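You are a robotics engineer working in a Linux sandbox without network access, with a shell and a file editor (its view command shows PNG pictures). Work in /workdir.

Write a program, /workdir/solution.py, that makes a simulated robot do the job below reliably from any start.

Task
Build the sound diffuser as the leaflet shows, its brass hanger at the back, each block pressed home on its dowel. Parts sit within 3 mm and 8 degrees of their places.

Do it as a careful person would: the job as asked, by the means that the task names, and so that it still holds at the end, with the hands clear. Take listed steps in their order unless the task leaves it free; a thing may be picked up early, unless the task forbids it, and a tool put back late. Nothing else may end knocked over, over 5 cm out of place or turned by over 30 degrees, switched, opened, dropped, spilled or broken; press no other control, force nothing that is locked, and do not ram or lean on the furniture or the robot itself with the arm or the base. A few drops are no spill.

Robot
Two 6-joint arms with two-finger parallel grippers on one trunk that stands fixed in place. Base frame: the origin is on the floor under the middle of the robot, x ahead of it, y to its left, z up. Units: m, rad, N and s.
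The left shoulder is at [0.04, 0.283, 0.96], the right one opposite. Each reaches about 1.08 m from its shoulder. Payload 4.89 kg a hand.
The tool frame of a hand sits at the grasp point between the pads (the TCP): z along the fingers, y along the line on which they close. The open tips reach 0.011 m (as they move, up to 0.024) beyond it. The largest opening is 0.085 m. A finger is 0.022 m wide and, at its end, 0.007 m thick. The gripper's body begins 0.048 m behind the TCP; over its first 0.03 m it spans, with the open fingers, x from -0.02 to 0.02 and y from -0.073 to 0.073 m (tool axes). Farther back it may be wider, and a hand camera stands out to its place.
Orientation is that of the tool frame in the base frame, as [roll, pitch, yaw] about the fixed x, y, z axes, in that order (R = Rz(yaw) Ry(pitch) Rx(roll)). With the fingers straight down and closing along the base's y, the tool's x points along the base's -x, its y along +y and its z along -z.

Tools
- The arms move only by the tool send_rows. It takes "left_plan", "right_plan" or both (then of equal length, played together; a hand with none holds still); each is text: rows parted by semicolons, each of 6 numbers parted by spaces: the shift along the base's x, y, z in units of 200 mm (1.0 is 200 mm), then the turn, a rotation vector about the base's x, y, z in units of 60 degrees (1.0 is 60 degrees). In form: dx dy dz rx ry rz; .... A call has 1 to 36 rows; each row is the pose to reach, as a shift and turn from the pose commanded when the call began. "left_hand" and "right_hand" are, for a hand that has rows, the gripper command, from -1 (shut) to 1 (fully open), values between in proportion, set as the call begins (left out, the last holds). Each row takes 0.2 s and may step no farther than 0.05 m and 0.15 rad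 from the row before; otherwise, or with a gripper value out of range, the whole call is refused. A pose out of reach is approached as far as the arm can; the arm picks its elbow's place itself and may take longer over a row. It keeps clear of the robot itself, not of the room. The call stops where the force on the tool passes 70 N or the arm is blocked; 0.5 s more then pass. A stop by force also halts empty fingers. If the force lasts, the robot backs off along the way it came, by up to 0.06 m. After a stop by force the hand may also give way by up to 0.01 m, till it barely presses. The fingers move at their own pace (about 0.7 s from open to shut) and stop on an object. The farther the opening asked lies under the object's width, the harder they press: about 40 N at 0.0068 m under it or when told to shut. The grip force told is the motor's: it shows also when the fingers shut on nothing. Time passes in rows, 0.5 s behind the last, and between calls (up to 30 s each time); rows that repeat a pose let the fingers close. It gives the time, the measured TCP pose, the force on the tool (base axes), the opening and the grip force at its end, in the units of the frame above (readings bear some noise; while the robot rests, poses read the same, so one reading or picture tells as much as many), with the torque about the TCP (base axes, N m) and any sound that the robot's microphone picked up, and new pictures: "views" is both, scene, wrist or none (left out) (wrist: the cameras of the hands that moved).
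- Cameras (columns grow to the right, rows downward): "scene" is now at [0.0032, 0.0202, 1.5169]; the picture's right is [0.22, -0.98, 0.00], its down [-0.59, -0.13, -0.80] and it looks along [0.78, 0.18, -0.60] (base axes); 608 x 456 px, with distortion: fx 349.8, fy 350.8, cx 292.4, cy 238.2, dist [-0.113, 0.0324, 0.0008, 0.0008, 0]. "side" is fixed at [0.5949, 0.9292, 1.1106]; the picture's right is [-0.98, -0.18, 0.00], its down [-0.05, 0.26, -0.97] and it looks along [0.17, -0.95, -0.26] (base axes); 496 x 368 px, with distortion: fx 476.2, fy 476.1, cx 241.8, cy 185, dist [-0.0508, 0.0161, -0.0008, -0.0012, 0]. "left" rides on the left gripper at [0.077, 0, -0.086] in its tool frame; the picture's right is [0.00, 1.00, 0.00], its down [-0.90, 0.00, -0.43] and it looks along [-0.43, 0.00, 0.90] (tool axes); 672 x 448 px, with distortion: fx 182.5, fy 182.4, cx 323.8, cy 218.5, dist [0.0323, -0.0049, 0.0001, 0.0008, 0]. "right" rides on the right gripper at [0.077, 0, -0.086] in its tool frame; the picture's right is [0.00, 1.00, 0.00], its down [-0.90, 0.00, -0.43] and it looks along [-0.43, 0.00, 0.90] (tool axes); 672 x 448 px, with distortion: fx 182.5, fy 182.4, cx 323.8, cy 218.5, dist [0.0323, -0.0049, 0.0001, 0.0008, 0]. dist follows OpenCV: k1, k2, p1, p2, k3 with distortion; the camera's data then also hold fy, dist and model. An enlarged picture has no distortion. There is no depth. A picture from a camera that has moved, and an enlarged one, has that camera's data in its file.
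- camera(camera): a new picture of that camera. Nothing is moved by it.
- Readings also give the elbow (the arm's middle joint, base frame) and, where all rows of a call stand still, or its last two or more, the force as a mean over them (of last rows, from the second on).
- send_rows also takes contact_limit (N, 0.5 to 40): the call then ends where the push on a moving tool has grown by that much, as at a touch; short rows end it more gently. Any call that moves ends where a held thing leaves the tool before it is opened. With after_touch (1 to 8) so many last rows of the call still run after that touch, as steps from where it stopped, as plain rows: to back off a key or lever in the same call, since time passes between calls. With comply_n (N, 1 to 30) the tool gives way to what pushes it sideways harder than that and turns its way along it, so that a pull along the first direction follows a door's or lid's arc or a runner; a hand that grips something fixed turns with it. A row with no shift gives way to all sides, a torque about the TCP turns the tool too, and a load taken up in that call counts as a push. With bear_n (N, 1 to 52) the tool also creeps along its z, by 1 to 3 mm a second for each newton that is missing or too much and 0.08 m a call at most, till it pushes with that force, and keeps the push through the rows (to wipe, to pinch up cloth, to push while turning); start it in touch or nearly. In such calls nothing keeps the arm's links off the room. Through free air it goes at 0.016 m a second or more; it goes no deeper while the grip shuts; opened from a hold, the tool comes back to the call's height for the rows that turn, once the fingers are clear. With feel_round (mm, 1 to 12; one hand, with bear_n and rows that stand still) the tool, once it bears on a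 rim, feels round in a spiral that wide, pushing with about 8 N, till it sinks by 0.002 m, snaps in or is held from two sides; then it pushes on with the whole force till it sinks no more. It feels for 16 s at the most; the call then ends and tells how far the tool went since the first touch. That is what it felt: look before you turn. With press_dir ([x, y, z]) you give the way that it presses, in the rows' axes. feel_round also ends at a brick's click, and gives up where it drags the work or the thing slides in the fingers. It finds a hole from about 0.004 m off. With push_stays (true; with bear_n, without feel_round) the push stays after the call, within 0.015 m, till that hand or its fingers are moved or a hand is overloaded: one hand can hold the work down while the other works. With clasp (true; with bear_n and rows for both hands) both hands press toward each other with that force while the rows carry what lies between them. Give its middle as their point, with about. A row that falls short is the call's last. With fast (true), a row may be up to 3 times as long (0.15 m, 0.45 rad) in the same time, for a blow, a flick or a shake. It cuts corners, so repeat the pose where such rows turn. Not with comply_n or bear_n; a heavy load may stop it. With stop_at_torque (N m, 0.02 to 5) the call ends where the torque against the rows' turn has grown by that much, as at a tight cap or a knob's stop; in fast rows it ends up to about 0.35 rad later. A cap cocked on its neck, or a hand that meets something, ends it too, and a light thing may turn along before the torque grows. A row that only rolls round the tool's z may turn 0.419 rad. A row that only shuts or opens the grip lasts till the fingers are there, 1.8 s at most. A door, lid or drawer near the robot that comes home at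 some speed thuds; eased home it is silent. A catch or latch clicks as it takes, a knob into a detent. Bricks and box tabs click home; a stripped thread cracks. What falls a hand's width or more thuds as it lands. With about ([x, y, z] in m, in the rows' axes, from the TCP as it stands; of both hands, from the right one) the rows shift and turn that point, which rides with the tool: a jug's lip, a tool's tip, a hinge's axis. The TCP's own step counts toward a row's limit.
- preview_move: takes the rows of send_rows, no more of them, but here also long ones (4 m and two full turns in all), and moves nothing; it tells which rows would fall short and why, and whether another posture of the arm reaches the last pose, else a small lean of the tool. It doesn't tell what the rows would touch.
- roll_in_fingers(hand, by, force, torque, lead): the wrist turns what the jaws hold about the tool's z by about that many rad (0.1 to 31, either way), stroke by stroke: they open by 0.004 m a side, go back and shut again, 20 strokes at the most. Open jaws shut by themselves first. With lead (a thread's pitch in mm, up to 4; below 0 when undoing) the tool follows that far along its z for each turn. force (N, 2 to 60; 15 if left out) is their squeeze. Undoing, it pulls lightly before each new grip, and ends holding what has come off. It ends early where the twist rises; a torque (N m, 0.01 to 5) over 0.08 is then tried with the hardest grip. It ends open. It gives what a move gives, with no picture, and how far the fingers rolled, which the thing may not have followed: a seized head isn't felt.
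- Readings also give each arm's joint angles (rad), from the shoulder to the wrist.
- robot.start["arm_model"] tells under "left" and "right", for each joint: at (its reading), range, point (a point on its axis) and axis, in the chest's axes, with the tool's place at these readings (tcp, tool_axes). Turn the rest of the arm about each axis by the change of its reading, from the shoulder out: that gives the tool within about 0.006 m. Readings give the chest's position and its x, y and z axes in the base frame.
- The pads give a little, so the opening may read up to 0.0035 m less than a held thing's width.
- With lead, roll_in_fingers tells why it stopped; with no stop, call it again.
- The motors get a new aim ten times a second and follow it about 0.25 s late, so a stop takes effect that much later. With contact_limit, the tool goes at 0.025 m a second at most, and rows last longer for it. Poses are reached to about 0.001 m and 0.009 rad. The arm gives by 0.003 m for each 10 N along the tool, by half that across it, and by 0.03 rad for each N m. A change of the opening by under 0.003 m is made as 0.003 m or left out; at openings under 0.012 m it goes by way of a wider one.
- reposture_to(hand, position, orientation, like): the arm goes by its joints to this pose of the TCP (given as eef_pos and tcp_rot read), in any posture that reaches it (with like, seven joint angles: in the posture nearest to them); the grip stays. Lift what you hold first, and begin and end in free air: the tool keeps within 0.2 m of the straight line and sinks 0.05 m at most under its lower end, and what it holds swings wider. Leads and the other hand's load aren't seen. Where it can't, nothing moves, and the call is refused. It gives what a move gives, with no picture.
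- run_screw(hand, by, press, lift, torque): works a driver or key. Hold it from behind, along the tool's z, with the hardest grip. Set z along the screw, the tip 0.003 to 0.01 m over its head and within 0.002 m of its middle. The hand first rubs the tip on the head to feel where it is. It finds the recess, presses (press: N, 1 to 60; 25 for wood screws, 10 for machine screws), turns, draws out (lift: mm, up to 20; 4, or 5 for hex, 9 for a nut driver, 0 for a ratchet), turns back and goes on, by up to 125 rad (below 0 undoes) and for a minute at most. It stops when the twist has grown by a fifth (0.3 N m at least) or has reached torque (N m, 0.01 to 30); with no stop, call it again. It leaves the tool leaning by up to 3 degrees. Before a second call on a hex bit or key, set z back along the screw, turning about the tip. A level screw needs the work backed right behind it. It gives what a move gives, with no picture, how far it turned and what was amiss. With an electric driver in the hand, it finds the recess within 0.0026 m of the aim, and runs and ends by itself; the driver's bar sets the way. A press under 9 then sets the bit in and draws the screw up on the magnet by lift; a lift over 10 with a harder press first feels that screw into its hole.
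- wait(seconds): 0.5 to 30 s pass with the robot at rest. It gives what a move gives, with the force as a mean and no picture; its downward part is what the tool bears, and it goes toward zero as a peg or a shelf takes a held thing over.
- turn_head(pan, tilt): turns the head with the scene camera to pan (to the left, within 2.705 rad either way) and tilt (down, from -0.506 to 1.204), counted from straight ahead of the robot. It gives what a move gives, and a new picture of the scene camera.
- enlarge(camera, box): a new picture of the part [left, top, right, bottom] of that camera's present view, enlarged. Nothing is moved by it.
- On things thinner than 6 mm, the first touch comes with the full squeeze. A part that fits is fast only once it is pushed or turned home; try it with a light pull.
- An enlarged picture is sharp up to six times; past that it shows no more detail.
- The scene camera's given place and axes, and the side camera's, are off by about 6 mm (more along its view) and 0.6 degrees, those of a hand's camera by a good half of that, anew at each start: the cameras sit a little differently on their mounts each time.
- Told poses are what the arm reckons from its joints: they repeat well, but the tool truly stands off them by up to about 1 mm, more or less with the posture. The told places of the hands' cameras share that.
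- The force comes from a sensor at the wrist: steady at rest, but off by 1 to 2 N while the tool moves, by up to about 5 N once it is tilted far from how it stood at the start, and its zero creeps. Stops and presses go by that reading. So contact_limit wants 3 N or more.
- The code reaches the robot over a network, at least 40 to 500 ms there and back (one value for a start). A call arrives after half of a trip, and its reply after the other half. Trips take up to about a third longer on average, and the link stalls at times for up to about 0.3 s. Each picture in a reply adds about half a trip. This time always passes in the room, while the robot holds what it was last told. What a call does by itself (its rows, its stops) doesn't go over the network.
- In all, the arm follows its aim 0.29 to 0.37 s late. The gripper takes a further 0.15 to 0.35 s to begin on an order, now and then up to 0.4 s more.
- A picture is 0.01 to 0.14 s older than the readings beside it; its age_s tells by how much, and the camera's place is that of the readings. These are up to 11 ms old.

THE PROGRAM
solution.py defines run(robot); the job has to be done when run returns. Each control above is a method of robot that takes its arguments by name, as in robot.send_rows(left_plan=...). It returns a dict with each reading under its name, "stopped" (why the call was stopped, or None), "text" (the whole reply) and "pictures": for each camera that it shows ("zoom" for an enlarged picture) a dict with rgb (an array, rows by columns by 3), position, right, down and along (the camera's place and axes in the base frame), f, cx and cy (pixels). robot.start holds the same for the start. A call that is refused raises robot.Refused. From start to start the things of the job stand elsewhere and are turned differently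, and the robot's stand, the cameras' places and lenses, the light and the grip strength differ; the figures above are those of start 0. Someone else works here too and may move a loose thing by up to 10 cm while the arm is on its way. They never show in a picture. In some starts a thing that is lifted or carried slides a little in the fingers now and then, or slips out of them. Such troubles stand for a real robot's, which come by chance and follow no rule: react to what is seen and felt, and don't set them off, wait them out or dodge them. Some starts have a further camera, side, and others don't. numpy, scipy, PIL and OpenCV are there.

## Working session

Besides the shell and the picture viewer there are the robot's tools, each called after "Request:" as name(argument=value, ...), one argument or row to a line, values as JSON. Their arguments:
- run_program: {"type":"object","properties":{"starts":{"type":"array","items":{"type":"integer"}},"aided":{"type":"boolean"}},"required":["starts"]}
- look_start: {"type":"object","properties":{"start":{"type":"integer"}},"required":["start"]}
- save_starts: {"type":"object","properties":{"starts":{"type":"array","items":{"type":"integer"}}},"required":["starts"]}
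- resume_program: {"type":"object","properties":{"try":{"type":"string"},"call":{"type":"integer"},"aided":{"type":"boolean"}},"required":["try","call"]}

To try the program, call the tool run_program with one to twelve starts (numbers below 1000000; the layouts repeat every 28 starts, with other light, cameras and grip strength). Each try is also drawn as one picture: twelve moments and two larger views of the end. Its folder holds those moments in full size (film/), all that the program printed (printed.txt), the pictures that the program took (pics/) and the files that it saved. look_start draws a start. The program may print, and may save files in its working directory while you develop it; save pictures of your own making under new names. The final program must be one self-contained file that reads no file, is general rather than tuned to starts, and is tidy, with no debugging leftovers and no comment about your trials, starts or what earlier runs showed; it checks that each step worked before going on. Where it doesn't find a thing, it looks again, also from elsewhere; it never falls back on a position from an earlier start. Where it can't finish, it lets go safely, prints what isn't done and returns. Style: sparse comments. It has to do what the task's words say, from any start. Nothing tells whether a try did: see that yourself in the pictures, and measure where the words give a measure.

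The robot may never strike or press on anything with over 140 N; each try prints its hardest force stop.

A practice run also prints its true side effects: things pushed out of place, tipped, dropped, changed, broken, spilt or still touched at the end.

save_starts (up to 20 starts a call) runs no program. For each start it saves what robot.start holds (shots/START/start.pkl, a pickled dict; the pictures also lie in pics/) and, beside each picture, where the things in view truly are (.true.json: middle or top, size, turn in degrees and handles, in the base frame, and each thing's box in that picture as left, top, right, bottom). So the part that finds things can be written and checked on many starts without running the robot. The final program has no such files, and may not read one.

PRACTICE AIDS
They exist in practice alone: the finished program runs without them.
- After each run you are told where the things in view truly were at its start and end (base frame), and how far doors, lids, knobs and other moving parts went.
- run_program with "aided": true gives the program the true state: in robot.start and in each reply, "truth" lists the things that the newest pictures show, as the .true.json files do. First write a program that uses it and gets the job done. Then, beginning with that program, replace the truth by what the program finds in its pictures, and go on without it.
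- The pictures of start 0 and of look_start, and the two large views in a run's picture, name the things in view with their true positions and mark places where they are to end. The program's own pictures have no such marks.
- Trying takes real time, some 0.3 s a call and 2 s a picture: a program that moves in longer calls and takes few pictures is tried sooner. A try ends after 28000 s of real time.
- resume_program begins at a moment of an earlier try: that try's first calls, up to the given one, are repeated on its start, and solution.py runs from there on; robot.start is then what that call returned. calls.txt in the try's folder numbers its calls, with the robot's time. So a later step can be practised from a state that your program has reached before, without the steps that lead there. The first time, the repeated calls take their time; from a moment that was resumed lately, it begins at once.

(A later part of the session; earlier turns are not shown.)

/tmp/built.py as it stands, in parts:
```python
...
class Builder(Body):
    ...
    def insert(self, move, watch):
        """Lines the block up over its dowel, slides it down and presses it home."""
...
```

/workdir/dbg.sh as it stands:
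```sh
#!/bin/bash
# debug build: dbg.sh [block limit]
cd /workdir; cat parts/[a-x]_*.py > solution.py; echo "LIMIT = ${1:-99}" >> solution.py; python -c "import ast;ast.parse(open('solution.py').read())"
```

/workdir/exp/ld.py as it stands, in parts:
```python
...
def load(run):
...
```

Request:
run_program(
  starts=[0,5,13,18],
)

```text
start 0: the program ran to its end; ended at 124 s after 61 calls; force stops 0; side effects: none; picture: runs/009_start0/film.png
truly, at the start (base frame, m): diffuser block middle [0.662, -0.028, 0.764], turned 132.0 degrees; diffuser block middle [0.871, -0.125, 0.799], turned -92.0 degrees; diffuser block middle [0.734, 0.032, 0.769], turned 82.0 degrees; diffuser block middle [0.802, -0.125, 0.789], turned -90.0 degrees; diffuser block middle [0.737, -0.16, 0.773], turned 93.0 degrees; diffuser block middle [0.841, -0.266, 0.773], turned -48.0 degrees; diffuser block middle [0.733, 0.33, 0.769], turned -92.0 degrees; diffuser block middle [0.871, 0.225, 0.799], turned -88.0 degrees; diffuser block middle [0.802, 0.225, 0.779], turned -87.0 degrees; diffuser block middle [0.871, 0.295, 0.799], turned -93.0 degrees; diffuser block middle [0.721, 0.194, 0.769], turned 147.0 degrees; diffuser block middle [0.802, -0.195, 0.789], turned -92.0 degrees; diffuser block middle [0.659, -0.205, 0.764], turned 129.0 degrees; diffuser block middle [0.653, 0.285, 0.76], turned 34.0 degrees; diffuser block middle [0.802, 0.295, 0.789], turned -91.0 degrees; diffuser block middle [0.871, -0.195, 0.799], turned -93.0 degrees
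truly, at the end (base frame, m): diffuser block middle [0.662, -0.028, 0.764], turned 132.0 degrees; diffuser block middle [0.871, -0.125, 0.799], turned -92.0 degrees; diffuser block middle [0.951, -0.03, 0.787], turned 90.0 degrees; diffuser block middle [0.802, -0.125, 0.789], turned -90.0 degrees; diffuser block middle [0.737, -0.16, 0.773], turned 92.0 degrees; diffuser block middle [0.841, -0.266, 0.773], turned -46.0 degrees; diffuser block middle [0.733, 0.33, 0.769], turned -92.0 degrees; diffuser block middle [0.871, 0.225, 0.799], turned -88.0 degrees; diffuser block middle [0.802, 0.225, 0.779], turned -87.0 degrees; diffuser block middle [0.871, 0.295, 0.799], turned -93.0 degrees; diffuser block middle [0.911, 0.01, 0.787], turned 90.0 degrees; diffuser block middle [0.802, -0.195, 0.789], turned -92.0 degrees; diffuser block middle [0.659, -0.205, 0.764], turned 129.0 degrees; diffuser block middle [0.91, 0.13, 0.787], turned -90.0 degrees; diffuser block middle [0.802, 0.295, 0.789], turned -91.0 degrees; diffuser block middle [0.871, -0.195, 0.799], turned -93.0 degrees
act_limit': 8} right p[0.727, 0.0336, 0.7873] F[-0.3, -0.6, -0.3] o0.0483 None 
    #34 66.2 1 {'right_hand': -1.0} right p[0.727, 0.0335, 0.7872] F[-0.4, -0.3, -0.4] o0.0381 None 
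  #37   69 held 0.7696 [ 0.0002 -0.0012 -0.0009] [-0.0053 -0.0045  0.0013] [-0.0012 -0.0006 -0.0001] [0.0017 0.0023 0.0005]
    #38 71.5 3 {'contact_limit': 12} right p[0.943, -0.0287, 0.8062] F[0.1, -0.8, 2.1] o0.0381 None 
    #39 73.9 8 {'bear_n': 30, 'press_dir': [0, 0, -1]} right p[0.9428, -0.0289, 0.8046] F[-7.3, -4.1, 28.7] o0.0381 None snap
    #40 76.2 1 {'right_hand': 0.13} right p[0.9428, -0.029, 0.8046] F[-0.2, -0.5, -0.3] o0.048 None 
#40   76 MOVE red at [0.6528 0.2854 0.7608] z[ 0.   -0.01  1.  ] c4.0 left slot 5 cost 4.7 | lean   0 head  110 cam und -> lean   0 head    0 cam und
  #42   81 pick [0.7401] [0.8889] [21.] [-0.0014 -0.0009 -0.0009] [ 0.0003 -0.0022  0.0063]
    #43 84.3 4 {'contact_limit': 8} left p[0.651, 0.2841, 0.7816] F[-0.1, 0.0, 0.6] o0.0483 None 
    #44 86.7 1 {'left_hand': -1.0} left p[0.6511, 0.2841, 0.7818] F[0.2, -0.1, 0.3] o0.0381 None 
  #47   92 held 0.7997 [ 0.0008  0.0009 -0.0005] [ 0.0012 -0.0066  0.0088] [-0.001  -0.0004  0.0003] [-0.0014 -0.      0.0018]
    #48 94.6 3 {'contact_limit': 12} left p[0.9106, 0.1299, 0.8103] F[-0.1, 0.5, 2.7] o0.0381 None 
    #49 97.0 8 {'bear_n': 30, 'press_dir': [0, 0, -1]} left p[0.9104, 0.1298, 0.8089] F[-7.0, 2.5, 29.8] o0.0381 None snap
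    #50 99.2 1 {'left_hand': 0.13} left p[0.9104, 0.1299, 0.8089] F[0.3, 0.0, 0.4] o0.0477 None 
#50   99 MOVE red at [0.7201 0.1944 0.7698] z[-0.   -0.01  1.  ] c10.0 left slot 8 cost 4.7 | lean  15 head   57 cam und -> lean  15 head    0 cam und
  #52  102 pick [0.7541] [0.8889] [21.] [ 0.0006 -0.0001 -0.0007] [-0.0111  0.0043 -0.0076]
    #53 106.2 4 {'contact_limit': 8} left p[0.7205, 0.1923, 0.7928] F[-0.1, 0.2, 0.7] o0.0477 None 
    #54 107.8 1 {'left_hand': -1.0} left p[0.7205, 0.1923, 0.793] F[0.0, -0.2, 1.0] o0.0381 None 
  #57  111 held 0.822 [ 0.0006 -0.0003 -0.0005] [ 0.0066 -0.002  -0.0047] [-0.0024  0.0002 -0.0009] [-0.0022 -0.0013  0.0006]
    #58 114.5 4 {'contact_limit': 12} left p[0.9091, 0.0095, 0.8123] F[0.0, 0.4, 3.0] o0.0381 None 
    #59 116.9 8 {'bear_n': 30, 'press_dir': [0, 0, -1]} left p[0.9088, 0.0095, 0.8108] F[-6.3, 3.7, 30.2] o0.0381 None snap
    #60 119.1 1 {'left_hand': 0.13} left p[0.9089, 0.0095, 0.8109] F[0.2, 0.1, 0.1] o0.048 None 
Not done: 17 blocks aren't placed, 0 weren't heard to snap home.
clock 123.7 cpu 19.590698157

start 5: the program ran to its end; ended at 215 s after 122 calls; force stops 0; side effects: none; picture: runs/009_start5/film.png
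truly, at the start (base frame, m): diffuser block middle [0.753, -0.132, 0.773], turned 121.0 degrees; diffuser block middle [0.871, -0.225, 0.799], turned -92.0 degrees; diffuser block middle [0.718, -0.016, 0.769], turned -37.0 degrees; diffuser block middle [0.802, -0.225, 0.789], turned -90.0 degrees; diffuser block middle [0.696, -0.2, 0.77], turned 180.0 degrees; diffuser block middle [0.802, -0.365, 0.789], turned -89.0 degrees; diffuser block middle [0.68, 0.222, 0.76], turned 129.0 degrees; diffuser block middle [0.871, 0.125, 0.799], turned -88.0 degrees; diffuser block middle [0.802, 0.125, 0.779], turned -87.0 degrees; diffuser block middle [0.871, 0.195, 0.799], turned -93.0 degrees; diffuser block middle [0.733, 0.09, 0.769], turned -90.0 degrees; diffuser block middle [0.82, -0.307, 0.773], turned -33.0 degrees; diffuser block middle [0.659, -0.261, 0.764], turned 165.0 degrees; diffuser block middle [0.694, 0.154, 0.765], turned 6.0 degrees; diffuser block middle [0.802, 0.195, 0.789], turned -91.0 degrees; diffuser block middle [0.879, -0.289, 0.773], turned 151.0 degrees
truly, at the end (base frame, m): diffuser block middle [0.753, -0.132, 0.773], turned 120.0 degrees; diffuser block middle [0.871, -0.225, 0.799], turned -92.0 degrees; diffuser block middle [0.951, -0.13, 0.787], turned 0.0 degrees; diffuser block middle [0.802, -0.225, 0.789], turned -90.0 degrees; diffuser block middle [0.696, -0.2, 0.77], turned 180.0 degrees; diffuser block middle [0.802, -0.365, 0.789], turned -89.0 degrees; diffuser block middle [0.68, 0.222, 0.76], turned 129.0 degrees; diffuser block middle [0.871, 0.125, 0.799], turned -88.0 degrees; diffuser block middle [0.802, 0.125, 0.779], turned -87.0 degrees; diffuser block middle [0.871, 0.195, 0.799], turned -93.0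 degrees; diffuser block middle [0.733, 0.09, 0.769], turned -90.0 degrees; diffuser block middle [0.82, -0.307, 0.773], turned -32.0 degrees; diffuser block middle [0.659, -0.261, 0.764], turned 165.0 degrees; diffuser block middle [0.911, 0.03, 0.787], turned -90.0 degrees; diffuser block middle [0.802, 0.195, 0.789], turned -91.0 degrees; diffuser block middle [0.879, -0.289, 0.773], turned 150.0 degrees
.3, 0.8, 0.8] o0.038 None 
  #95  158 held 0.8358 [ 0.0008  0.0009 -0.0016] [-0.0104 -0.0041 -0.0014] [-0.0007  0.0006  0.0001] [0.001  0.0011 0.0004]
    #96 160.5 3 {'contact_limit': 12} right p[0.9483, -0.1299, 0.8104] F[-0.9, 0.2, 3.4] o0.038 None 
    #97 162.7 8 {'bear_n': 30, 'press_dir': [0, 0, -1]} right p[0.9486, -0.1303, 0.8089] F[-7.4, -1.4, 29.9] o0.038 None snap
    #98 164.7 1 {'right_hand': 0.13} right p[0.9489, -0.1303, 0.809] F[-0.3, 0.7, 0.1] o0.0481 None 
#98  165 MOVE red at [0.6937 0.1541 0.7656] z[-0.3  -0.03  0.95] c36.0 left slot 5 cost 4.7 | lean  19 head   29 cam und -> lean   8 head    0 cam und
  #100  169 pick [0.7639] [0.8889] [21.] [-0.0001  0.0016 -0.0014] [-0.0025 -0.008  -0.0008]
    #101 172.2 4 {'contact_limit': 8} left p[0.6863, 0.1522, 0.7857] F[0.2, -0.2, -0.1] o0.0484 None 
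    #102 173.5 1 {'left_hand': -1.0} left p[0.6863, 0.1523, 0.7857] F[0.1, 0.0, -0.5] o0.038 None 
  #105  178 held 0.8208 [0.0026 0.0014 0.0023] [ 0.0055 -0.0106  0.0038] [-0.0008 -0.0008  0.0004] [-0.0002  0.0024  0.0017]
    #106 180.3 3 {'contact_limit': 12} left p[0.9101, 0.0294, 0.8135] F[0.3, 0.2, 2.4] o0.038 None 
    #107 182.6 8 {'bear_n': 30, 'press_dir': [0, 0, -1]} left p[0.91, 0.0297, 0.812] F[-6.2, 2.8, 28.8] o0.038 None snap
    #108 184.7 1 {'left_hand': 0.13} left p[0.9101, 0.0297, 0.812] F[0.3, -0.2, 0.3] o0.0476 None 
#108  185 MOVE red at [0.659  0.052  0.7607] z[-0.    0.01  1.  ] c28.0 right slot 8 cost 4.4 | lean   8 head    7 cam top -> lean   8 head    0 cam top
  #110  190 pick [0.7923] [0.8543] [18.] [ 0.001  -0.0024 -0.0017] [0.009  0.0017 0.0047]
    #111 193.5 4 {'contact_limit': 8} right p[0.6569, 0.0492, 0.7816] F[-0.2, 0.1, 0.8] o0.0481 None 
    #112 195.6 1 {'right_hand': -1.0} right p[0.6569, 0.0492, 0.7817] F[-0.4, -0.1, 0.7] o0.038 None 
  #115  199 held 0.7848 [-0.0001 -0.001   0.0005] [-0.0006 -0.0619 -0.0129] [-0.0003  0.0027  0.0005] [-0.0013 -0.0007  0.001 ]
  #118  201 held 0.7734 [-0.     -0.0001 -0.0002] [-0.0003  0.0165  0.0017] [-0.0001  0.0028  0.0004] [-0.0016 -0.001   0.0013]
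    #119 203.8 4 {'contact_limit': 12} right p[0.9064, -0.0904, 0.8119] F[-0.7, 0.4, 4.4] o0.038 None 
    #120 206.1 8 {'bear_n': 30, 'press_dir': [0, 0, -1]} right p[0.9062, -0.0904, 0.8104] F[-7.6, -2.2, 29.0] o0.038 None snap
    #121 208.2 1 {'right_hand': 0.13} right p[0.9062, -0.0904, 0.8104] F[-0.3, 0.6, 0.6] o0.0481 None 
Not done: 17 blocks aren't placed, 0 weren't heard to snap home.
clock 214.7 cpu 25.783853996

start 13: the program ran to its end; ended at 197 s after 107 calls; force stops 0; side effects: none; picture: runs/009_start13/film.png
truly, at the start (base frame, m): diffuser block middle [0.713, 0.068, 0.764], turned -147.0 degrees; diffuser block middle [0.978, 0.002, 0.773], turned -2.0 degrees; diffuser block middle [0.762, 0.183, 0.769], turned 84.0 degrees; diffuser block middle [0.856, 0.0, 0.773], turned 178.0 degrees; diffuser block middle [0.783, 0.01, 0.779], turned -91.0 degrees; diffuser block middle [0.805, -0.163, 0.773], turned -12.0 degrees; diffuser block middle [0.703, 0.454, 0.76], turned 133.0 degrees; diffuser block middle [0.921, 0.325, 0.799], turned -88.0 degrees; diffuser block middle [0.837, 0.301, 0.773], turned 172.0 degrees; diffuser block middle [0.921, 0.395, 0.799], turned -93.0 degrees; diffuser block middle [0.783, 0.29, 0.769], turned -90.0 degrees; diffuser block middle [0.868, -0.103, 0.773], turned 156.0 degrees; diffuser block middle [0.783, -0.06, 0.779], turned -93.0 degrees; diffuser block middle [0.778, 0.368, 0.769], turned 92.0 degrees; diffuser block middle [0.861, 0.365, 0.773], turned 48.0 degrees; diffuser block middle [0.965, -0.118, 0.773], turned 119.0 degrees
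truly, at the end (base frame, m): diffuser block middle [0.713, 0.068, 0.764], turned -147.0 degrees; diffuser block middle [0.976, 0.004, 0.773], turned -3.0 degrees; diffuser block middle [0.958, 0.232, 0.787], turned 90.0 degrees; diffuser block middle [0.854, 0.002, 0.773], turned 178.0 degrees; diffuser block middle [0.781, 0.012, 0.779], turned -91.0 degrees; diffuser block middle [0.803, -0.161, 0.773], turned -11.0 degrees; diffuser block middle [0.957, 0.112, 0.787], turned 90.0 degrees; diffuser block middle [0.919, 0.327, 0.799], turned -88.0 degrees; diffuser block middle [0.835, 0.303, 0.773], turned 172.0 degrees; diffuser block middle [0.919, 0.397, 0.799], turned -93.0 degrees; diffuser block middle [0.781, 0.292, 0.769], turned -90.0 degrees; diffuser block middle [0.866, -0.101, 0.773], turned 156.0 degrees; diffuser block middle [0.781, -0.058, 0.779], turned -93.0 degrees; diffuser block middle [0.776, 0.37, 0.769], turned 92.0 degrees; diffuser block middle [0.859, 0.367, 0.773], turned 47.0 degrees; diffuser block middle [0.962, -0.116, 0.773], turned 117.0 degrees
the commanded pose now lies on the row's line, as far along as the tool got 
  #69  122 held 0.7757 [ 0.0004 -0.0004 -0.0003] [-0.0005 -0.0007  0.0052] [-0.0014 -0.0016  0.0011] [-0.0003  0.0004 -0.0017]
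    #70 125.0 4 {'contact_limit': 12} left p[0.9616, 0.1124, 0.8239] F[0.4, -0.6, 2.1] o0.038 stopped in row 4 (left hand): the force on the tool changed by as much as was asked; the commanded pose now lies on the row's line, as far along as the tool got 
  #73  127 held 0.5444 [-0.0019 -0.0006 -0.0012] [ 0.0016  0.0109 -0.0049] [ 0.0029 -0.0021  0.0003] [ 0.0002 -0.0003 -0.0008]
  #73  127 slid 0.5514 [-0.002  -0.0006 -0.0013] [-0.      0.0098 -0.0055]
    #74 130.4 4 {'contact_limit': 12} left p[0.9594, 0.113, 0.8239] F[0.0, -0.7, 2.0] o0.038 stopped in row 4 (left hand): the force on the tool changed by as much as was asked; the commanded pose now lies on the row's line, as far along as the tool got 
a red block wouldn't go onto its dowel; looking again
    #76 135.7 2 {'contact_limit': 5} left p[0.789, 0.1867, 0.7924] F[-0.6, -0.5, 0.7] o0.038 stopped in row 2 (left hand): the force on the tool changed by as much as was asked; the commanded pose now lies on the row's line, as far along as the tool got 
    #77 137.0 1 {'left_hand': 0.13} left p[0.789, 0.1867, 0.7924] F[-0.6, -0.4, 0.3] o0.048 None 
  #96  168 known [0 0 0 0] [5 5 5 5]
#96  168 MOVE red at [0.789  0.187  0.7668] z[-0.  0.  1.] c16.0 left slot 8 cost 4.3 | lean  15 head   44 cam und -> lean  15 head    0 cam und
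  #98  173 pick [0.8038] [0.8889] [21.] [ 0.0001  0.0012 -0.0008] [-0.0018  0.0071  0.0049]
    #99 176.2 4 {'contact_limit': 8} left p[0.7874, 0.1869, 0.7904] F[-0.3, -0.4, 0.7] o0.048 None 
    #100 178.2 1 {'left_hand': -1.0} left p[0.7873, 0.1869, 0.7905] F[-1.0, -1.2, 1.1] o0.038 None 
  #103  181 held 0.6951 [-0.0021 -0.0018 -0.0018] [ 0.0035  0.0167 -0.004 ] [ 0.0025 -0.0024  0.0004] [ 0.0024 -0.0011  0.0006]
    #104 184.3 4 {'contact_limit': 12} left p[0.9558, 0.1125, 0.8094] F[-0.4, -0.4, 2.2] o0.038 stopped in row 4 (left hand): the force on the tool changed by as much as was asked; the commanded pose now lies on the row's line, as far along as the tool got 
    #105 186.6 8 {'bear_n': 30, 'press_dir': [0, 0, -1]} left p[0.9554, 0.1124, 0.807] F[-6.6, 1.6, 28.1] o0.038 None snap
    #106 188.8 1 {'left_hand': 0.13} left p[0.9554, 0.1125, 0.807] F[-0.5, -0.7, 0.7] o0.048 None 
Not done: 17 blocks aren't placed, 0 weren't heard to snap home.
clock 196.5 cpu 23.379930945

start 18: the program ran to its end; ended at 121 s after 61 calls; force stops 0; side effects: none; picture: runs/009_start18/film.png
truly, at the start (base frame, m): diffuser block middle [0.783, -0.12, 0.779], turned -86.0 degrees; diffuser block middle [0.967, -0.216, 0.773], turned -118.0 degrees; diffuser block middle [0.783, -0.05, 0.769], turned -90.0 degrees; diffuser block middle [0.88, -0.235, 0.773], turned -68.0 degrees; diffuser block middle [0.707, -0.22, 0.764], turned -88.0 degrees; diffuser block middle [0.852, -0.365, 0.789], turned -89.0 degrees; diffuser block middle [0.704, 0.318, 0.76], turned 51.0 degrees; diffuser block middle [0.932, 0.105, 0.773], turned 35.0 degrees; diffuser block middle [0.852, 0.125, 0.779], turned -87.0 degrees; diffuser block middle [0.921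, 0.195, 0.799], turned -93.0 degrees; diffuser block middle [0.783, 0.09, 0.769], turned -90.0 degrees; diffuser block middle [0.852, -0.311, 0.773], turned -26.0 degrees; diffuser block middle [0.783, -0.26, 0.779], turned -93.0 degrees; diffuser block middle [0.71, 0.091, 0.76], turned 177.0 degrees; diffuser block middle [0.852, 0.195, 0.789], turned -91.0 degrees; diffuser block middle [0.907, -0.339, 0.773], turned 65.0 degrees
truly, at the end (base frame, m): diffuser block middle [0.783, -0.12, 0.779], turned -86.0 degrees; diffuser block middle [0.967, -0.216, 0.773], turned -116.0 degrees; diffuser block middle [1.001, -0.13, 0.787], turned 0.0 degrees; diffuser block middle [0.88, -0.235, 0.773], turned -66.0 degrees; diffuser block middle [0.707, -0.22, 0.764], turned -88.0 degrees; diffuser block middle [0.852, -0.365, 0.789], turned -89.0 degrees; diffuser block middle [0.96, 0.03, 0.787], turned 0.0 degrees; diffuser block middle [0.932, 0.105, 0.773], turned 34.0 degrees; diffuser block middle [0.852, 0.125, 0.779], turned -87.0 degrees; diffuser block middle [0.921, 0.195, 0.799], turned -93.0 degrees; diffuser block middle [0.783, 0.09, 0.769], turned -90.0 degrees; diffuser block middle [0.852, -0.311, 0.773], turned -25.0 degrees; diffuser block middle [0.783, -0.26, 0.779], turned -93.0 degrees; diffuser block middle [0.961, -0.09, 0.787], turned 90.0 degrees; diffuser block middle [0.852, 0.195, 0.789], turned -91.0 degrees; diffuser block middle [0.907, -0.339, 0.773], turned 64.0 degrees
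': 8} right p[0.7826, -0.0471, 0.7925] F[-0.2, 0.4, -0.3] o0.0485 None 
    #34 62.1 1 {'right_hand': -1.0} right p[0.7826, -0.0471, 0.7924] F[0.3, 0.3, -0.1] o0.0381 None 
  #37   67 held 0.8165 [ 0.0006 -0.0001 -0.001 ] [-0.014   0.0119 -0.0015] [-0.0019  0.0006 -0.0005] [-0.      0.0029  0.001 ]
    #38 69.1 3 {'contact_limit': 12} right p[0.9963, -0.129, 0.8112] F[1.1, -0.9, 2.6] o0.0381 None 
    #39 71.4 8 {'bear_n': 30, 'press_dir': [0, 0, -1]} right p[0.9965, -0.1292, 0.8099] F[-5.0, -2.9, 30.0] o0.0381 None snap
    #40 73.7 1 {'right_hand': 0.13} right p[0.9966, -0.1291, 0.81] F[1.1, -0.1, 0.1] o0.0479 None 
#40   74 MOVE red at [0.7017 0.3183 0.7587] z[ 0.01 -0.    1.  ] c2.0 left slot 5 cost 6.0 | lean  37 head   52 cam und -> lean  38 head    0 cam und
  #42   79 pick [0.8118] [0.8889] [21.] [0.0023 0.0022 0.    ] [-0.0011 -0.0089 -0.0024]
    #43 82.3 4 {'contact_limit': 8} left p[0.6964, 0.3115, 0.7768] F[0.3, -1.9, 1.9] o0.0485 None 
    #44 84.3 1 {'left_hand': -1.0} left p[0.6963, 0.3115, 0.7768] F[0.1, -2.2, 1.9] o0.0381 None 
  #47   88 held 0.694 [ 0.0025  0.0016 -0.0026] [-0.0046  0.0087 -0.0063] [-0.0023 -0.0001 -0.001 ] [-0.0017  0.0002 -0.0009]
    #48 90.9 3 {'contact_limit': 12} left p[0.9509, 0.0299, 0.8049] F[-0.2, -0.6, 5.4] o0.0381 None 
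    #49 93.2 8 {'bear_n': 30, 'press_dir': [0, 0, -1]} left p[0.9504, 0.0304, 0.8031] F[-4.7, 1.9, 30.8] o0.0381 None snap
    #50 95.4 1 {'left_hand': 0.13} left p[0.9504, 0.0304, 0.8031] F[-0.4, -0.7, 2.9] o0.0479 None 
#50   95 MOVE red at [0.7093 0.0913 0.7593] z[0.   0.02 1.  ] c8.0 right slot 8 cost 4.6 | lean  14 head   87 cam und -> lean  15 head    0 cam und
  #52  100 pick [0.809] [0.8889] [21.] [ 0.0003  0.0008 -0.0009] [ 0.0174 -0.0006  0.0078]
    #53 102.7 4 {'contact_limit': 8} right p[0.7095, 0.0902, 0.7824] F[0.1, 0.1, 0.3] o0.0479 None 
    #54 104.3 1 {'right_hand': -1.0} right p[0.7094, 0.0902, 0.7824] F[-0.3, 0.1, 0.4] o0.0381 None 
  #57  108 held 0.732 [ 0.0015  0.0007 -0.001 ] [-0.0038 -0.0063 -0.0041] [-0.0017  0.0006 -0.0001] [-0.0032  0.001  -0.0003]
    #58 111.8 4 {'contact_limit': 12} right p[0.9591, -0.0897, 0.8105] F[1.0, -1.0, 3.5] o0.0381 None 
    #59 114.2 8 {'bear_n': 30, 'press_dir': [0, 0, -1]} right p[0.959, -0.0897, 0.809] F[-5.3, -3.5, 29.6] o0.0381 None snap
    #60 116.3 1 {'right_hand': 0.13} right p[0.959, -0.0897, 0.8091] F[1.2, -0.5, 0.3] o0.0479 None 
Not done: 17 blocks aren't placed, 0 weren't heard to snap home.
clock 120.6 cpu 16.705093534
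```

```bash
cd /workdir; cut -c1-260 runs/009_start13/printed.txt | head -80
```

```text
    #1 2.2 7 {'left_hand': 0.13, 'right_hand': 0.13} left p[0.76, 0.4505, 1.0503] F[0.1, -0.2, 0.3] o0.0485 right p[0.7598, -0.4506, 1.05] F[-0.4, 0.6, 0.2] o0.0485 None 
  #25   33 board [ 85.1552  92.4202   0.       0.       0.      20.       0.       0.     113.434  144.4239]
  #25   33 settled [0.94   0.1506 0.7706] 0 [ 0.0058  0.0083 -0.0118  0.0211  0.0009 -0.01  ] [ 0.0022 -0.0011 -0.0054 -0.0024 -0.0066 -0.0077] [-0.0019  0.0008  0.0014 -0.0021  0.0015 -0.0081]
  #25   33 known [5 5 5 5] [5 5 5 5]
    #27 48.8 1 {'left_hand': -1.0} left p[0.9359, 0.2118, 0.8219] F[-0.9, -0.8, 2.5] o0.0 None 
    #28 51.0 3 {'contact_limit': 4} left p[0.9368, 0.2118, 0.7964] F[0.0, -1.5, 3.0] o0.0 stopped in row 3 (left hand): the force on the tool changed by as much as was asked; the commanded pose now lies on the row's line, as far along as the tool got 
    #30 53.6 1 {'left_hand': 0.13} left p[0.9365, 0.2118, 0.8223] F[-0.7, -1.0, 1.8] o0.0485 None 
  #30   54 settled [0.9402 0.1506 0.77  ] 0.77 [ 0.0059  0.0086 -0.0113  0.0211  0.0009 -0.0101] [ 0.0022 -0.0012 -0.0048 -0.0023 -0.0067 -0.0078] [-0.0019  0.0008  0.002  -0.0021  0.0016 -0.0081]
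#30   54 MOVE red at [0.6995 0.2952 0.7567] z[ 0.   -0.02  1.  ] c8.0 left slot 4 cost 5.8 | lean  31 head   77 cam und -> lean  30 head    0 cam und
  #32   60 pick [0.7563] [0.8889] [21.] [0.0011 0.0022 0.0011] [-0.0077 -0.0113  0.001 ]
    #33 63.3 4 {'contact_limit': 8} left p[0.6982, 0.288, 0.7762] F[-0.9, -0.5, -0.2] o0.0485 None 
    #34 65.5 1 {'left_hand': -1.0} left p[0.6982, 0.288, 0.776] F[-0.6, -0.5, 0.2] o0.038 None 
  #37   69 held 0.5633 [-0.0017  0.0013 -0.0015] [-0.0027  0.0032  0.0002] [-0.      0.0008  0.0007] [ 0.0015  0.0023 -0.0001]
    #38 71.7 3 {'contact_limit': 12} left p[0.9909, 0.0699, 0.8023] F[1.9, -1.0, 4.8] o0.038 None 
    #39 74.0 8 {'bear_n': 30, 'press_dir': [0, 0, -1]} left p[0.9911, 0.0698, 0.8005] F[-3.1, -0.9, 29.0] o0.038 None snap
    #40 76.2 1 {'left_hand': 0.13} left p[0.991, 0.0698, 0.8005] F[-1.0, -1.3, 2.1] o0.048 None 
#40   76 MOVE red at [0.7622 0.1827 0.7668] z[-0.01  0.01  1.  ] c8.0 left slot 5 cost 3.7 | lean   8 head   -8 cam und -> lean   8 head    0 cam und
  #42   79 pick [0.7536] [0.8889] [21.] [-0.0024  0.0025 -0.0006] [ 0.0046  0.0306 -0.0099]
    #43 82.8 4 {'contact_limit': 8} left p[0.757, 0.1856, 0.7891] F[0.2, -1.0, 0.7] o0.048 None 
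    #44 84.8 1 {'left_hand': -1.0} left p[0.7567, 0.1856, 0.7892] F[0.2, -1.1, 1.0] o0.038 None 
  #47   88 held 0.7333 [-0.0024 -0.0017 -0.0014] [-0.0069 -0.0335 -0.0029] [ 0.0022 -0.0018  0.0003] [ 0.0039 -0.0011 -0.0005]
    #48 89.8 3 {'contact_limit': 12} left p[0.9539, 0.2326, 0.8081] F[0.1, -0.3, 4.4] o0.038 None 
    #49 92.2 8 {'bear_n': 30, 'press_dir': [0, 0, -1]} left p[0.9544, 0.2325, 0.8056] F[-5.6, 0.7, 28.3] o0.038 None snap
    #50 94.3 1 {'left_hand': 0.13} left p[0.9544, 0.2325, 0.8056] F[0.0, -0.8, 0.9] o0.048 None 
#50   94 MOVE red at [0.6997 0.4544 0.7567] z[ 0.02 -0.02  1.  ] c4.0 left slot 8 cost 5.5 | lean  15 head   49 cam und -> lean  15 head    0 cam und
  #52   98 pick [0.7644] [0.8889] [18.] [0.003  0.0016 0.0002] [-0.0193 -0.0093  0.0067]
    #53 101.9 4 {'contact_limit': 8} left p[0.7023, 0.4547, 0.7816] F[-0.1, -0.7, 0.5] o0.048 None 
    #54 103.9 1 {'left_hand': -1.0} left p[0.7022, 0.4547, 0.7817] F[-0.3, -0.8, 0.5] o0.038 None 
  #57  108 held 0.5517 [ 0.0011 -0.003  -0.0015] [ 0.0131  0.012  -0.008 ] [ 0.0024 -0.0018  0.0006] [ 0.0005  0.0008 -0.0001]
    #58 110.9 4 {'contact_limit': 12} left p[0.9603, 0.1133, 0.8244] F[-0.1, -1.0, 2.3] o0.038 stopped in row 4 (left hand): the force on the tool changed by as much as was asked; the commanded pose now lies on the row's line, as far along as the tool got 
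  #61  113 held 0.5564 [-0.0006  0.0005  0.0007] [ 0.0042 -0.0064  0.0011] [ 0.0017 -0.0016  0.0006] [ 0.0011  0.0006 -0.0005]
    #62 115.5 4 {'contact_limit': 12} left p[0.9595, 0.112, 0.8242] F[0.2, -0.9, 2.6] o0.038 stopped in row 4 (left hand): the force on the tool changed by as much as was asked; the commanded pose now lies on the row's line, as far along as the tool got 
  #65  117 held 0.7348 [0.0013 0.0006 0.0004] [-0.0019 -0.0005 -0.001 ] [-0.0007 -0.0012  0.0007] [ 0.0004 -0.0006 -0.0019]
    #66 120.2 4 {'contact_limit': 12} left p[0.9605, 0.1119, 0.8239] F[0.3, -1.0, 2.7] o0.038 stopped in row 4 (left hand): the force on the tool changed by as much as was asked; the commanded pose now lies on the row's line, as far along as the tool got 
  #69  122 held 0.7757 [ 0.0004 -0.0004 -0.0003] [-0.0005 -0.0007  0.0052] [-0.0014 -0.0016  0.0011] [-0.0003  0.0004 -0.0017]
    #70 125.0 4 {'contact_limit': 12} left p[0.9616, 0.1124, 0.8239] F[0.4, -0.6, 2.1] o0.038 stopped in row 4 (left hand): the force on the tool changed by as much as was asked; the commanded pose now lies on the row's line, as far along as the tool got 
  #73  127 held 0.5444 [-0.0019 -0.0006 -0.0012] [ 0.0016  0.0109 -0.0049] [ 0.0029 -0.0021  0.0003] [ 0.0002 -0.0003 -0.0008]
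  #73  127 slid 0.5514 [-0.002  -0.0006 -0.0013] [-0.      0.0098 -0.0055]
    #74 130.4 4 {'contact_limit': 12} left p[0.9594, 0.113, 0.8239] F[0.0, -0.7, 2.0] o0.038 stopped in row 4 (left hand): the force on the tool changed by as much as was asked; the commanded pose now lies on the row's line, as far along as the tool got 
a red block wouldn't go onto its dowel; looking again
    #76 135.7 2 {'contact_limit': 5} left p[0.789, 0.1867, 0.7924] F[-0.6, -0.5, 0.7] o0.038 stopped in row 2 (left hand): the force on the tool changed by as much as was asked; the commanded pose now lies on the row's line, as far along as the tool got 
    #77 137.0 1 {'left_hand': 0.13} left p[0.789, 0.1867, 0.7924] F[-0.6, -0.4, 0.3] o0.048 None 
  #96  168 known [0 0 0 0] [5 5 5 5]
#96  168 MOVE red at [0.789  0.187  0.7668] z[-0.  0.  1.] c16.0 left slot 8 cost 4.3 | lean  15 head   44 cam und -> lean  15 head    0 cam und
  #98  173 pick [0.8038] [0.8889] [21.] [ 0.0001  0.0012 -0.0008] [-0.0018  0.0071  0.0049]
    #99 176.2 4 {'contact_limit': 8} left p[0.7874, 0.1869, 0.7904] F[-0.3, -0.4, 0.7] o0.048 None 
    #100 178.2 1 {'left_hand': -1.0} left p[0.7873, 0.1869, 0.7905] F[-1.0, -1.2, 1.1] o0.038 None 
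  #103  181 held 0.6951 [-0.0021 -0.0018 -0.0018] [ 0.0035  0.0167 -0.004 ] [ 0.0025 -0.0024  0.0004] [ 0.0024 -0.0011  0.0006]
    #104 184.3 4 {'contact_limit': 12} left p[0.9558, 0.1125, 0.8094] F[-0.4, -0.4, 2.2] o0.038 stopped in row 4 (left hand): the force on the tool changed by as much as was asked; the commanded pose now lies on the row's line, as far along as the tool got 
    #105 186.6 8 {'bear_n': 30, 'press_dir': [0, 0, -1]} left p[0.9554, 0.1124, 0.807] F[-6.6, 1.6, 28.1] o0.038 None snap
    #106 188.8 1 {'left_hand': 0.13} left p[0.9554, 0.1125, 0.807] F[-0.5, -0.7, 0.7] o0.048 None 
Not done: 17 blocks aren't placed, 0 weren't heard to snap home.
clock 196.5 cpu 23.379930945
```

```bash
cd /workdir && for s in 0 5 18; do echo == $s; cut -c1-300 runs/009_start$s/printed.txt | grep -v "^    #" | head -12; done
```

```text
== 0
  #25   33 board [103.9701 104.704    0.       0.       0.      14.       0.       0.     193.1617 188.9273]
  #25   33 settled [0.8874 0.0503 0.7779] 0 [ 0.0002 -0.0051 -0.0103 -0.0002  0.0044 -0.0071] [-0.0008  0.0005 -0.0052  0.0026 -0.0005 -0.0058] [-0.0024  0.0025 -0.0008 -0.0044  0.0083  0.0065]
  #25   33 known [5 5 5 5] [5 5 5 5]
  #30   55 settled [0.8895 0.0503 0.7721] 0.7718 [ 0.0003 -0.0024 -0.005  -0.0006  0.0043 -0.0072] [-0.0013 -0.0004  0.0009  0.0028 -0.0009 -0.0066] [-0.0017  0.0016  0.0052 -0.0043  0.0085  0.0069]
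#30   55 MOVE red at [0.7336 0.032  0.7702] z[-0. -0.  1.] c10.0 right slot 4 cost 5.5 | lean  23 head   -8 cam und -> lean  23 head    0 cam und
  #32   61 pick [0.7716] [0.8889] [21.] [ 0.0006  0.0008 -0.0015] [0.0031 0.0171 0.0036]
  #37   69 held 0.7696 [ 0.0002 -0.0012 -0.0009] [-0.0053 -0.0045  0.0013] [-0.0012 -0.0006 -0.0001] [0.0017 0.0023 0.0005]
#40   76 MOVE red at [0.6528 0.2854 0.7608] z[ 0.   -0.01  1.  ] c4.0 left slot 5 cost 4.7 | lean   0 head  110 cam und -> lean   0 head    0 cam und
  #42   81 pick [0.7401] [0.8889] [21.] [-0.0014 -0.0009 -0.0009] [ 0.0003 -0.0022  0.0063]
  #47   92 held 0.7997 [ 0.0008  0.0009 -0.0005] [ 0.0012 -0.0066  0.0088] [-0.001  -0.0004  0.0003] [-0.0014 -0.      0.0018]
#50   99 MOVE red at [0.7201 0.1944 0.7698] z[-0.   -0.01  1.  ] c10.0 left slot 8 cost 4.7 | lean  15 head   57 cam und -> lean  15 head    0 cam und
  #52  102 pick [0.7541] [0.8889] [21.] [ 0.0006 -0.0001 -0.0007] [-0.0111  0.0043 -0.0076]
== 5
  #25   31 board [123.912  130.8693   0.       0.      27.      27.       0.       0.     208.2507 213.5195]
  #25   31 settled [ 0.8913 -0.0498  0.7692] 0 [ 0.0058  0.0071  0.0017 -0.008  -0.0049 -0.0095] [-0.0006 -0.0018  0.0033  0.0032  0.0054  0.0014] [ 0.0032 -0.0011  0.0067  0.0032  0.003   0.0029]
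  #25   31 known [5 5 5 5] [5 5 5 5]
  #30   49 settled [ 0.8903 -0.0498  0.772 ] 0.7721 [ 0.0057  0.0057 -0.0009 -0.0078 -0.0048 -0.0094] [-0.0003 -0.0014  0.0003  0.0032  0.0056  0.0017] [ 0.0028 -0.0008  0.0038  0.0031  0.0029  0.0028]
#30   49 MOVE red at [ 0.7181 -0.0162  0.7676] z[0. 0. 1.] c10.0 right slot 4 cost 5.0 | lean   8 head  -38 cam und -> lean   8 head    0 cam und
  #32   56 pick [0.8123] [0.8889] [21.] [ 0.0013 -0.0011  0.0004] [-0.0047 -0.0061 -0.0033]
  #37   64 held 0.3673 [0.0012 0.0009 0.0008] [-0.0077  0.0415  0.0031] [-0.0004  0.0009 -0.0002] [0.001  0.0009 0.0005]
  #37   64 slid 0.7958 [0.0023 0.0011 0.0075] [-0.013  -0.0562 -0.0026]
a block has slid too far in the fingers; looking again
  #59   97 known [0 0 0 0] [5 5 5 5]
#59   97 MOVE red at [ 0.9638 -0.3607  0.7698] z[-0.02  0.    1.  ] c16.0 right slot 4 cost 3.9 | lean   8 head  -40 cam und -> lean   8 head    0 cam und
  #61  103 pick [0.8217] [0.8889] [21.] [-0.0002 -0.0008 -0.002 ] [-0.0007  0.0111  0.0001]
== 18
  #25   33 board [105.4365 108.5941   0.       0.      25.8315   0.       0.       0.     192.3158 197.4727]
  #25   33 settled [ 0.939  -0.0491  0.771 ] 0 [-0.0046 -0.0025 -0.0057 -0.0035 -0.0051 -0.015 ] [ 0.0002  0.0031  0.0013  0.0014 -0.0045 -0.0021] [-0.0003  0.0034 -0.001   0.0018  0.0063  0.0006]
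  #25   33 known [5 5 5 5] [5 5 5 5]
  #30   51 settled [ 0.9391 -0.0491  0.7708] 0.7708 [-0.0046 -0.0025 -0.0056 -0.0035 -0.0051 -0.015 ] [ 0.0002  0.0031  0.0015  0.0014 -0.0045 -0.0021] [-0.0003  0.0033 -0.0008  0.0018  0.0063  0.0006]
#30   51 MOVE red at [ 0.7821 -0.0497  0.7682] z[0.01 0.01 1.  ] c10.0 right slot 4 cost 6.4 | lean  23 head  -92 cam und -> lean  23 head    0 cam und
  #32   57 pick [0.793] [0.8889] [21.] [ 0.0009 -0.0016 -0.0006] [-0.0008 -0.0034  0.0173]
  #37   67 held 0.8165 [ 0.0006 -0.0001 -0.001 ] [-0.014   0.0119 -0.0015] [-0.0019  0.0006 -0.0005] [-0.      0.0029  0.001 ]
#40   74 MOVE red at [0.7017 0.3183 0.7587] z[ 0.01 -0.    1.  ] c2.0 left slot 5 cost 6.0 | lean  37 head   52 cam und -> lean  38 head    0 cam und
  #42   79 pick [0.8118] [0.8889] [21.] [0.0023 0.0022 0.    ] [-0.0011 -0.0089 -0.0024]
  #47   88 held 0.694 [ 0.0025  0.0016 -0.0026] [-0.0046  0.0087 -0.0063] [-0.0023 -0.0001 -0.001 ] [-0.0017  0.0002 -0.0009]
#50   95 MOVE red at [0.7093 0.0913 0.7593] z[0.   0.02 1.  ] c8.0 right slot 8 cost 4.6 | lean  14 head   87 cam und -> lean  15 head    0 cam und
  #52  100 pick [0.809] [0.8889] [21.] [ 0.0003  0.0008 -0.0009] [ 0.0174 -0.0006  0.0078]
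```

```bash
cd /workdir && cat > exp/t.py <<'E'
import sys;sys.path.insert(0,'/workdir/exp')
from ld import *
L=pickle.load(open('runs/009_start13/log.pkl','rb'))
last=None
for i,(n,k,r) in enumerate(L):
    c=(r.get('chest position'),r.get('chest axes'))
    if c[0] is not None and c!=last: print(i,n,r.get('clock'),c);last=c
print([ (i,k['camera'],k['box']) for i,(n,k,r) in enumerate(L) if n=='enlarge' and k['camera']=='scene'])
print(L[39][2]['text'])
print(L[38][2]['text'])
E
python exp/t.py; ls runs/009_start13 runs/009_start13/pics | head -40; tail -5 runs/009_start13/calls.txt
```

```text
0 start 0.0 ([0.0, 0.0001, 0.96], [[1.0, -0.0004, 0.0], [0.0004, 1.0, 0.0], [0.0, 0.0, 1.0]])
1 send_rows 2.2 ([0.0, 0.0001, 0.96], [[1.0, -0.0001, 0.0001], [0.0001, 1.0, 0.0], [-0.0001, 0.0, 1.0]])
2 turn_head 3.3 ([0.0, 0.0001, 0.96], [[1.0, 0.0, 0.0], [0.0, 1.0, 0.0], [0.0, 0.0, 1.0]])
11 send_rows 14.0 ([0.0, 0.0002, 0.96], [[1.0, 0.0002, 0.0], [-0.0002, 1.0, -0.0001], [0.0, 0.0001, 1.0]])
14 send_rows 16.1 ([0.0, 0.0001, 0.96], [[1.0, 0.0, 0.0], [0.0, 1.0, 0.0], [0.0, 0.0, 1.0]])
17 send_rows 19.5 ([-0.0001, 0.0001, 0.96], [[1.0, 0.0, 0.0001], [0.0, 1.0, 0.0], [-0.0001, 0.0, 1.0]])
20 send_rows 25.8 ([0.0, 0.0001, 0.96], [[1.0, 0.0, 0.0], [0.0, 1.0, 0.0], [0.0, 0.0, 1.0]])
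23 send_rows 32.9 ([0.0, 0.0001, 0.96], [[1.0, 0.0, -0.0001], [0.0, 1.0, 0.0], [0.0001, 0.0, 1.0]])
26 send_rows 47.1 ([0.0, 0.0001, 0.96], [[1.0, 0.0, 0.0], [0.0, 1.0, 0.0], [0.0, 0.0, 1.0]])
39 send_rows 74.0 ([-0.0008, 0.0002, 0.9599], [[1.0, 0.0, 0.0009], [0.0, 1.0, 0.0], [-0.0009, 0.0, 1.0]])
40 send_rows 76.2 ([0.0, 0.0001, 0.9599], [[1.0, 0.0, 0.0], [0.0, 1.0, 0.0], [0.0, 0.0, 1.0]])
41 send_rows 79.2 ([-0.0001, 0.0002, 0.9599], [[1.0, 0.0003, 0.0], [-0.0003, 1.0, -0.0001], [0.0, 0.0001, 1.0]])
43 send_rows 82.8 ([0.0, 0.0001, 0.9599], [[1.0, 0.0, 0.0], [0.0, 1.0, 0.0], [0.0, 0.0, 1.0]])
48 send_rows 89.8 ([-0.0001, 0.0001, 0.9599], [[1.0, 0.0, 0.0001], [0.0, 1.0, 0.0], [-0.0001, 0.0, 1.0]])
49 send_rows 92.2 ([-0.001, -0.0002, 0.96], [[1.0, 0.0, 0.001], [0.0, 1.0, 0.0002], [-0.001, -0.0002, 1.0]])
50 send_rows 94.3 ([-0.0, 0.0, 0.96], [[1.0, 0.0, 0.0], [0.0, 1.0, 0.0], [0.0, 0.0, 1.0]])
82 send_rows 148.8 ([-0.0, 0.0001, 0.96], [[1.0, 0.0001, 0.0], [-0.0001, 1.0, -0.0001], [0.0, 0.0001, 1.0]])
85 send_rows 151.1 ([0.0001, 0.0, 0.96], [[1.0, 0.0, -0.0001], [0.0, 1.0, 0.0], [0.0001, 0.0, 1.0]])
88 send_rows 154.5 ([-0.0, 0.0, 0.96], [[1.0, 0.0, 0.0], [0.0, 1.0, 0.0001], [0.0, -0.0001, 1.0]])
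91 send_rows 160.7 ([-0.0, 0.0, 0.96], [[1.0, 0.0, 0.0], [0.0, 1.0, 0.0], [0.0, 0.0, 1.0]])
97 send_rows 173.1 ([-0.0, 0.0, 0.96], [[1.0, -0.0001, 0.0], [0.0001, 1.0, 0.0], [0.0, 0.0, 1.0]])
99 send_rows 176.2 ([-0.0, 0.0, 0.96], [[1.0, 0.0, 0.0], [0.0, 1.0, 0.0], [0.0, 0.0, 1.0]])
105 send_rows 186.6 ([-0.0009, 0.0, 0.96], [[1.0, 0.0, 0.001], [0.0, 1.0, 0.0001], [-0.001, -0.0001, 1.0]])
106 send_rows 188.8 ([-0.0002, 0.0001, 0.9598], [[1.0, 0.0, 0.0], [0.0, 1.0, 0.0], [0.0, 0.0, 1.0]])
[(3, 'scene', [127, 125, 451, 369]), (5, 'scene', [221, 211, 354, 310]), (6, 'scene', [239, 138, 372, 237]), (8, 'scene', [308, 219, 444, 321]), (9, 'scene', [222, 212, 353, 310]), (10, 'scene', [146, 204, 276, 301]), (79, 'scene', [313, 214, 448, 315]), (80, 'scene', [225, 207, 355, 305]), (81, 'scene', [147, 199, 278, 297])]
clock: 74.0
left_eef_pos: [0.9911, 0.0698, 0.8005]
left_tcp_rot: [3.14, 0.557, -3.135]
left_force: [-3.1, -0.9, 29.0]
left_mean force: [-2.54, -0.65, 23.15]
left_moment: [0.13, -0.28, 0.07]
left_opening: 0.038
left_grip_force: 33.0
left_joint angles: [0.258, 1.295, 0.0, 0.592, 2.426, 1.712, 0.229]
left_elbow: [0.453, 0.3091, 1.076]
right_eef_pos: [0.9896, -0.1657, 0.9238]
right_tcp_rot: [3.138, -0.598, 0.794]
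right_force: [-1.3, -0.2, 1.2]
right_mean force: [-1.36, -0.37, 1.23]
right_moment: [-0.01, -0.1, -0.06]
right_opening: 0.0485
right_grip_force: 0.0
right_joint angles: [0.028, 1.047, 0.0, 0.764, 2.271, 1.171, 2.471]
right_elbow: [0.428, -0.4032, 1.1719]
left joints allow a turn about the tool's z of: [3.142, -2.793]
chest position: [-0.0008, 0.0002, 0.9599]
chest axes: [[1.0, 0.0, 0.0009], [0.0, 1.0, 0.0], [-0.0009, 0.0, 1.0]]
head pan, tilt: [0.168, 0.672]
heard: snap
clock: 71.7
left_eef_pos: [0.9909, 0.0699, 0.8023]
left_tcp_rot: [3.138, 0.536, -3.137]
left_force: [1.9, -1.0, 4.8]
left_moment: [0.04, -0.09, 0.03]
left_opening: 0.038
left_grip_force: 33.1
left_joint angles: [0.258, 1.295, 0.0, 0.572, 2.386, 1.709, 0.229]
left_elbow: [0.4539, 0.3091, 1.076]
right_eef_pos: [0.9901, -0.1657, 0.923]
right_tcp_rot: [3.14, -0.598, 0.793]
right_force: [-1.4, -0.4, 1.4]
right_moment: [0.0, -0.11, -0.07]
right_opening: 0.0485
right_grip_force: 0.2
right_joint angles: [0.028, 1.047, 0.0, 0.764, 2.271, 1.171, 2.471]
right_elbow: [0.428, -0.4032, 1.1719]
left joints allow a turn about the tool's z of: [3.142, -2.793]
chest position: [0.0, 0.0001, 0.96]
chest axes: [[1.0, 0.0, 0.0], [0.0, 1.0, 0.0], [0.0, 0.0, 1.0]]
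head pan, tilt: [0.168, 0.672]
runs/009_start13:
calls.txt
film
film.png
log.pkl
pics
printed.txt
solution.py

runs/009_start13/pics:
000_left.json
000_left.png
000_right.json
000_right.png
000_scene.json
000_scene.png
000_side.json
000_side.png
002_scene.json
002_scene.png
003_zoom.json
003_zoom.png
004_scene.json
004_scene.png
005_zoom.json
005_zoom.png
006_zoom.json
006_zoom.png
008_zoom.json
008_zoom.png
009_zoom.json
009_zoom.png
010_zoom.json
010_zoom.png
013_zoom.json
013_zoom.png
014_zoom.json
014_zoom.png
016_zoom.json
016_zoom.png
103 181.3 s enlarge
104 184.3 s send_rows
105 186.6 s send_rows
106 188.8 s send_rows
107 196.5 s send_rows
```

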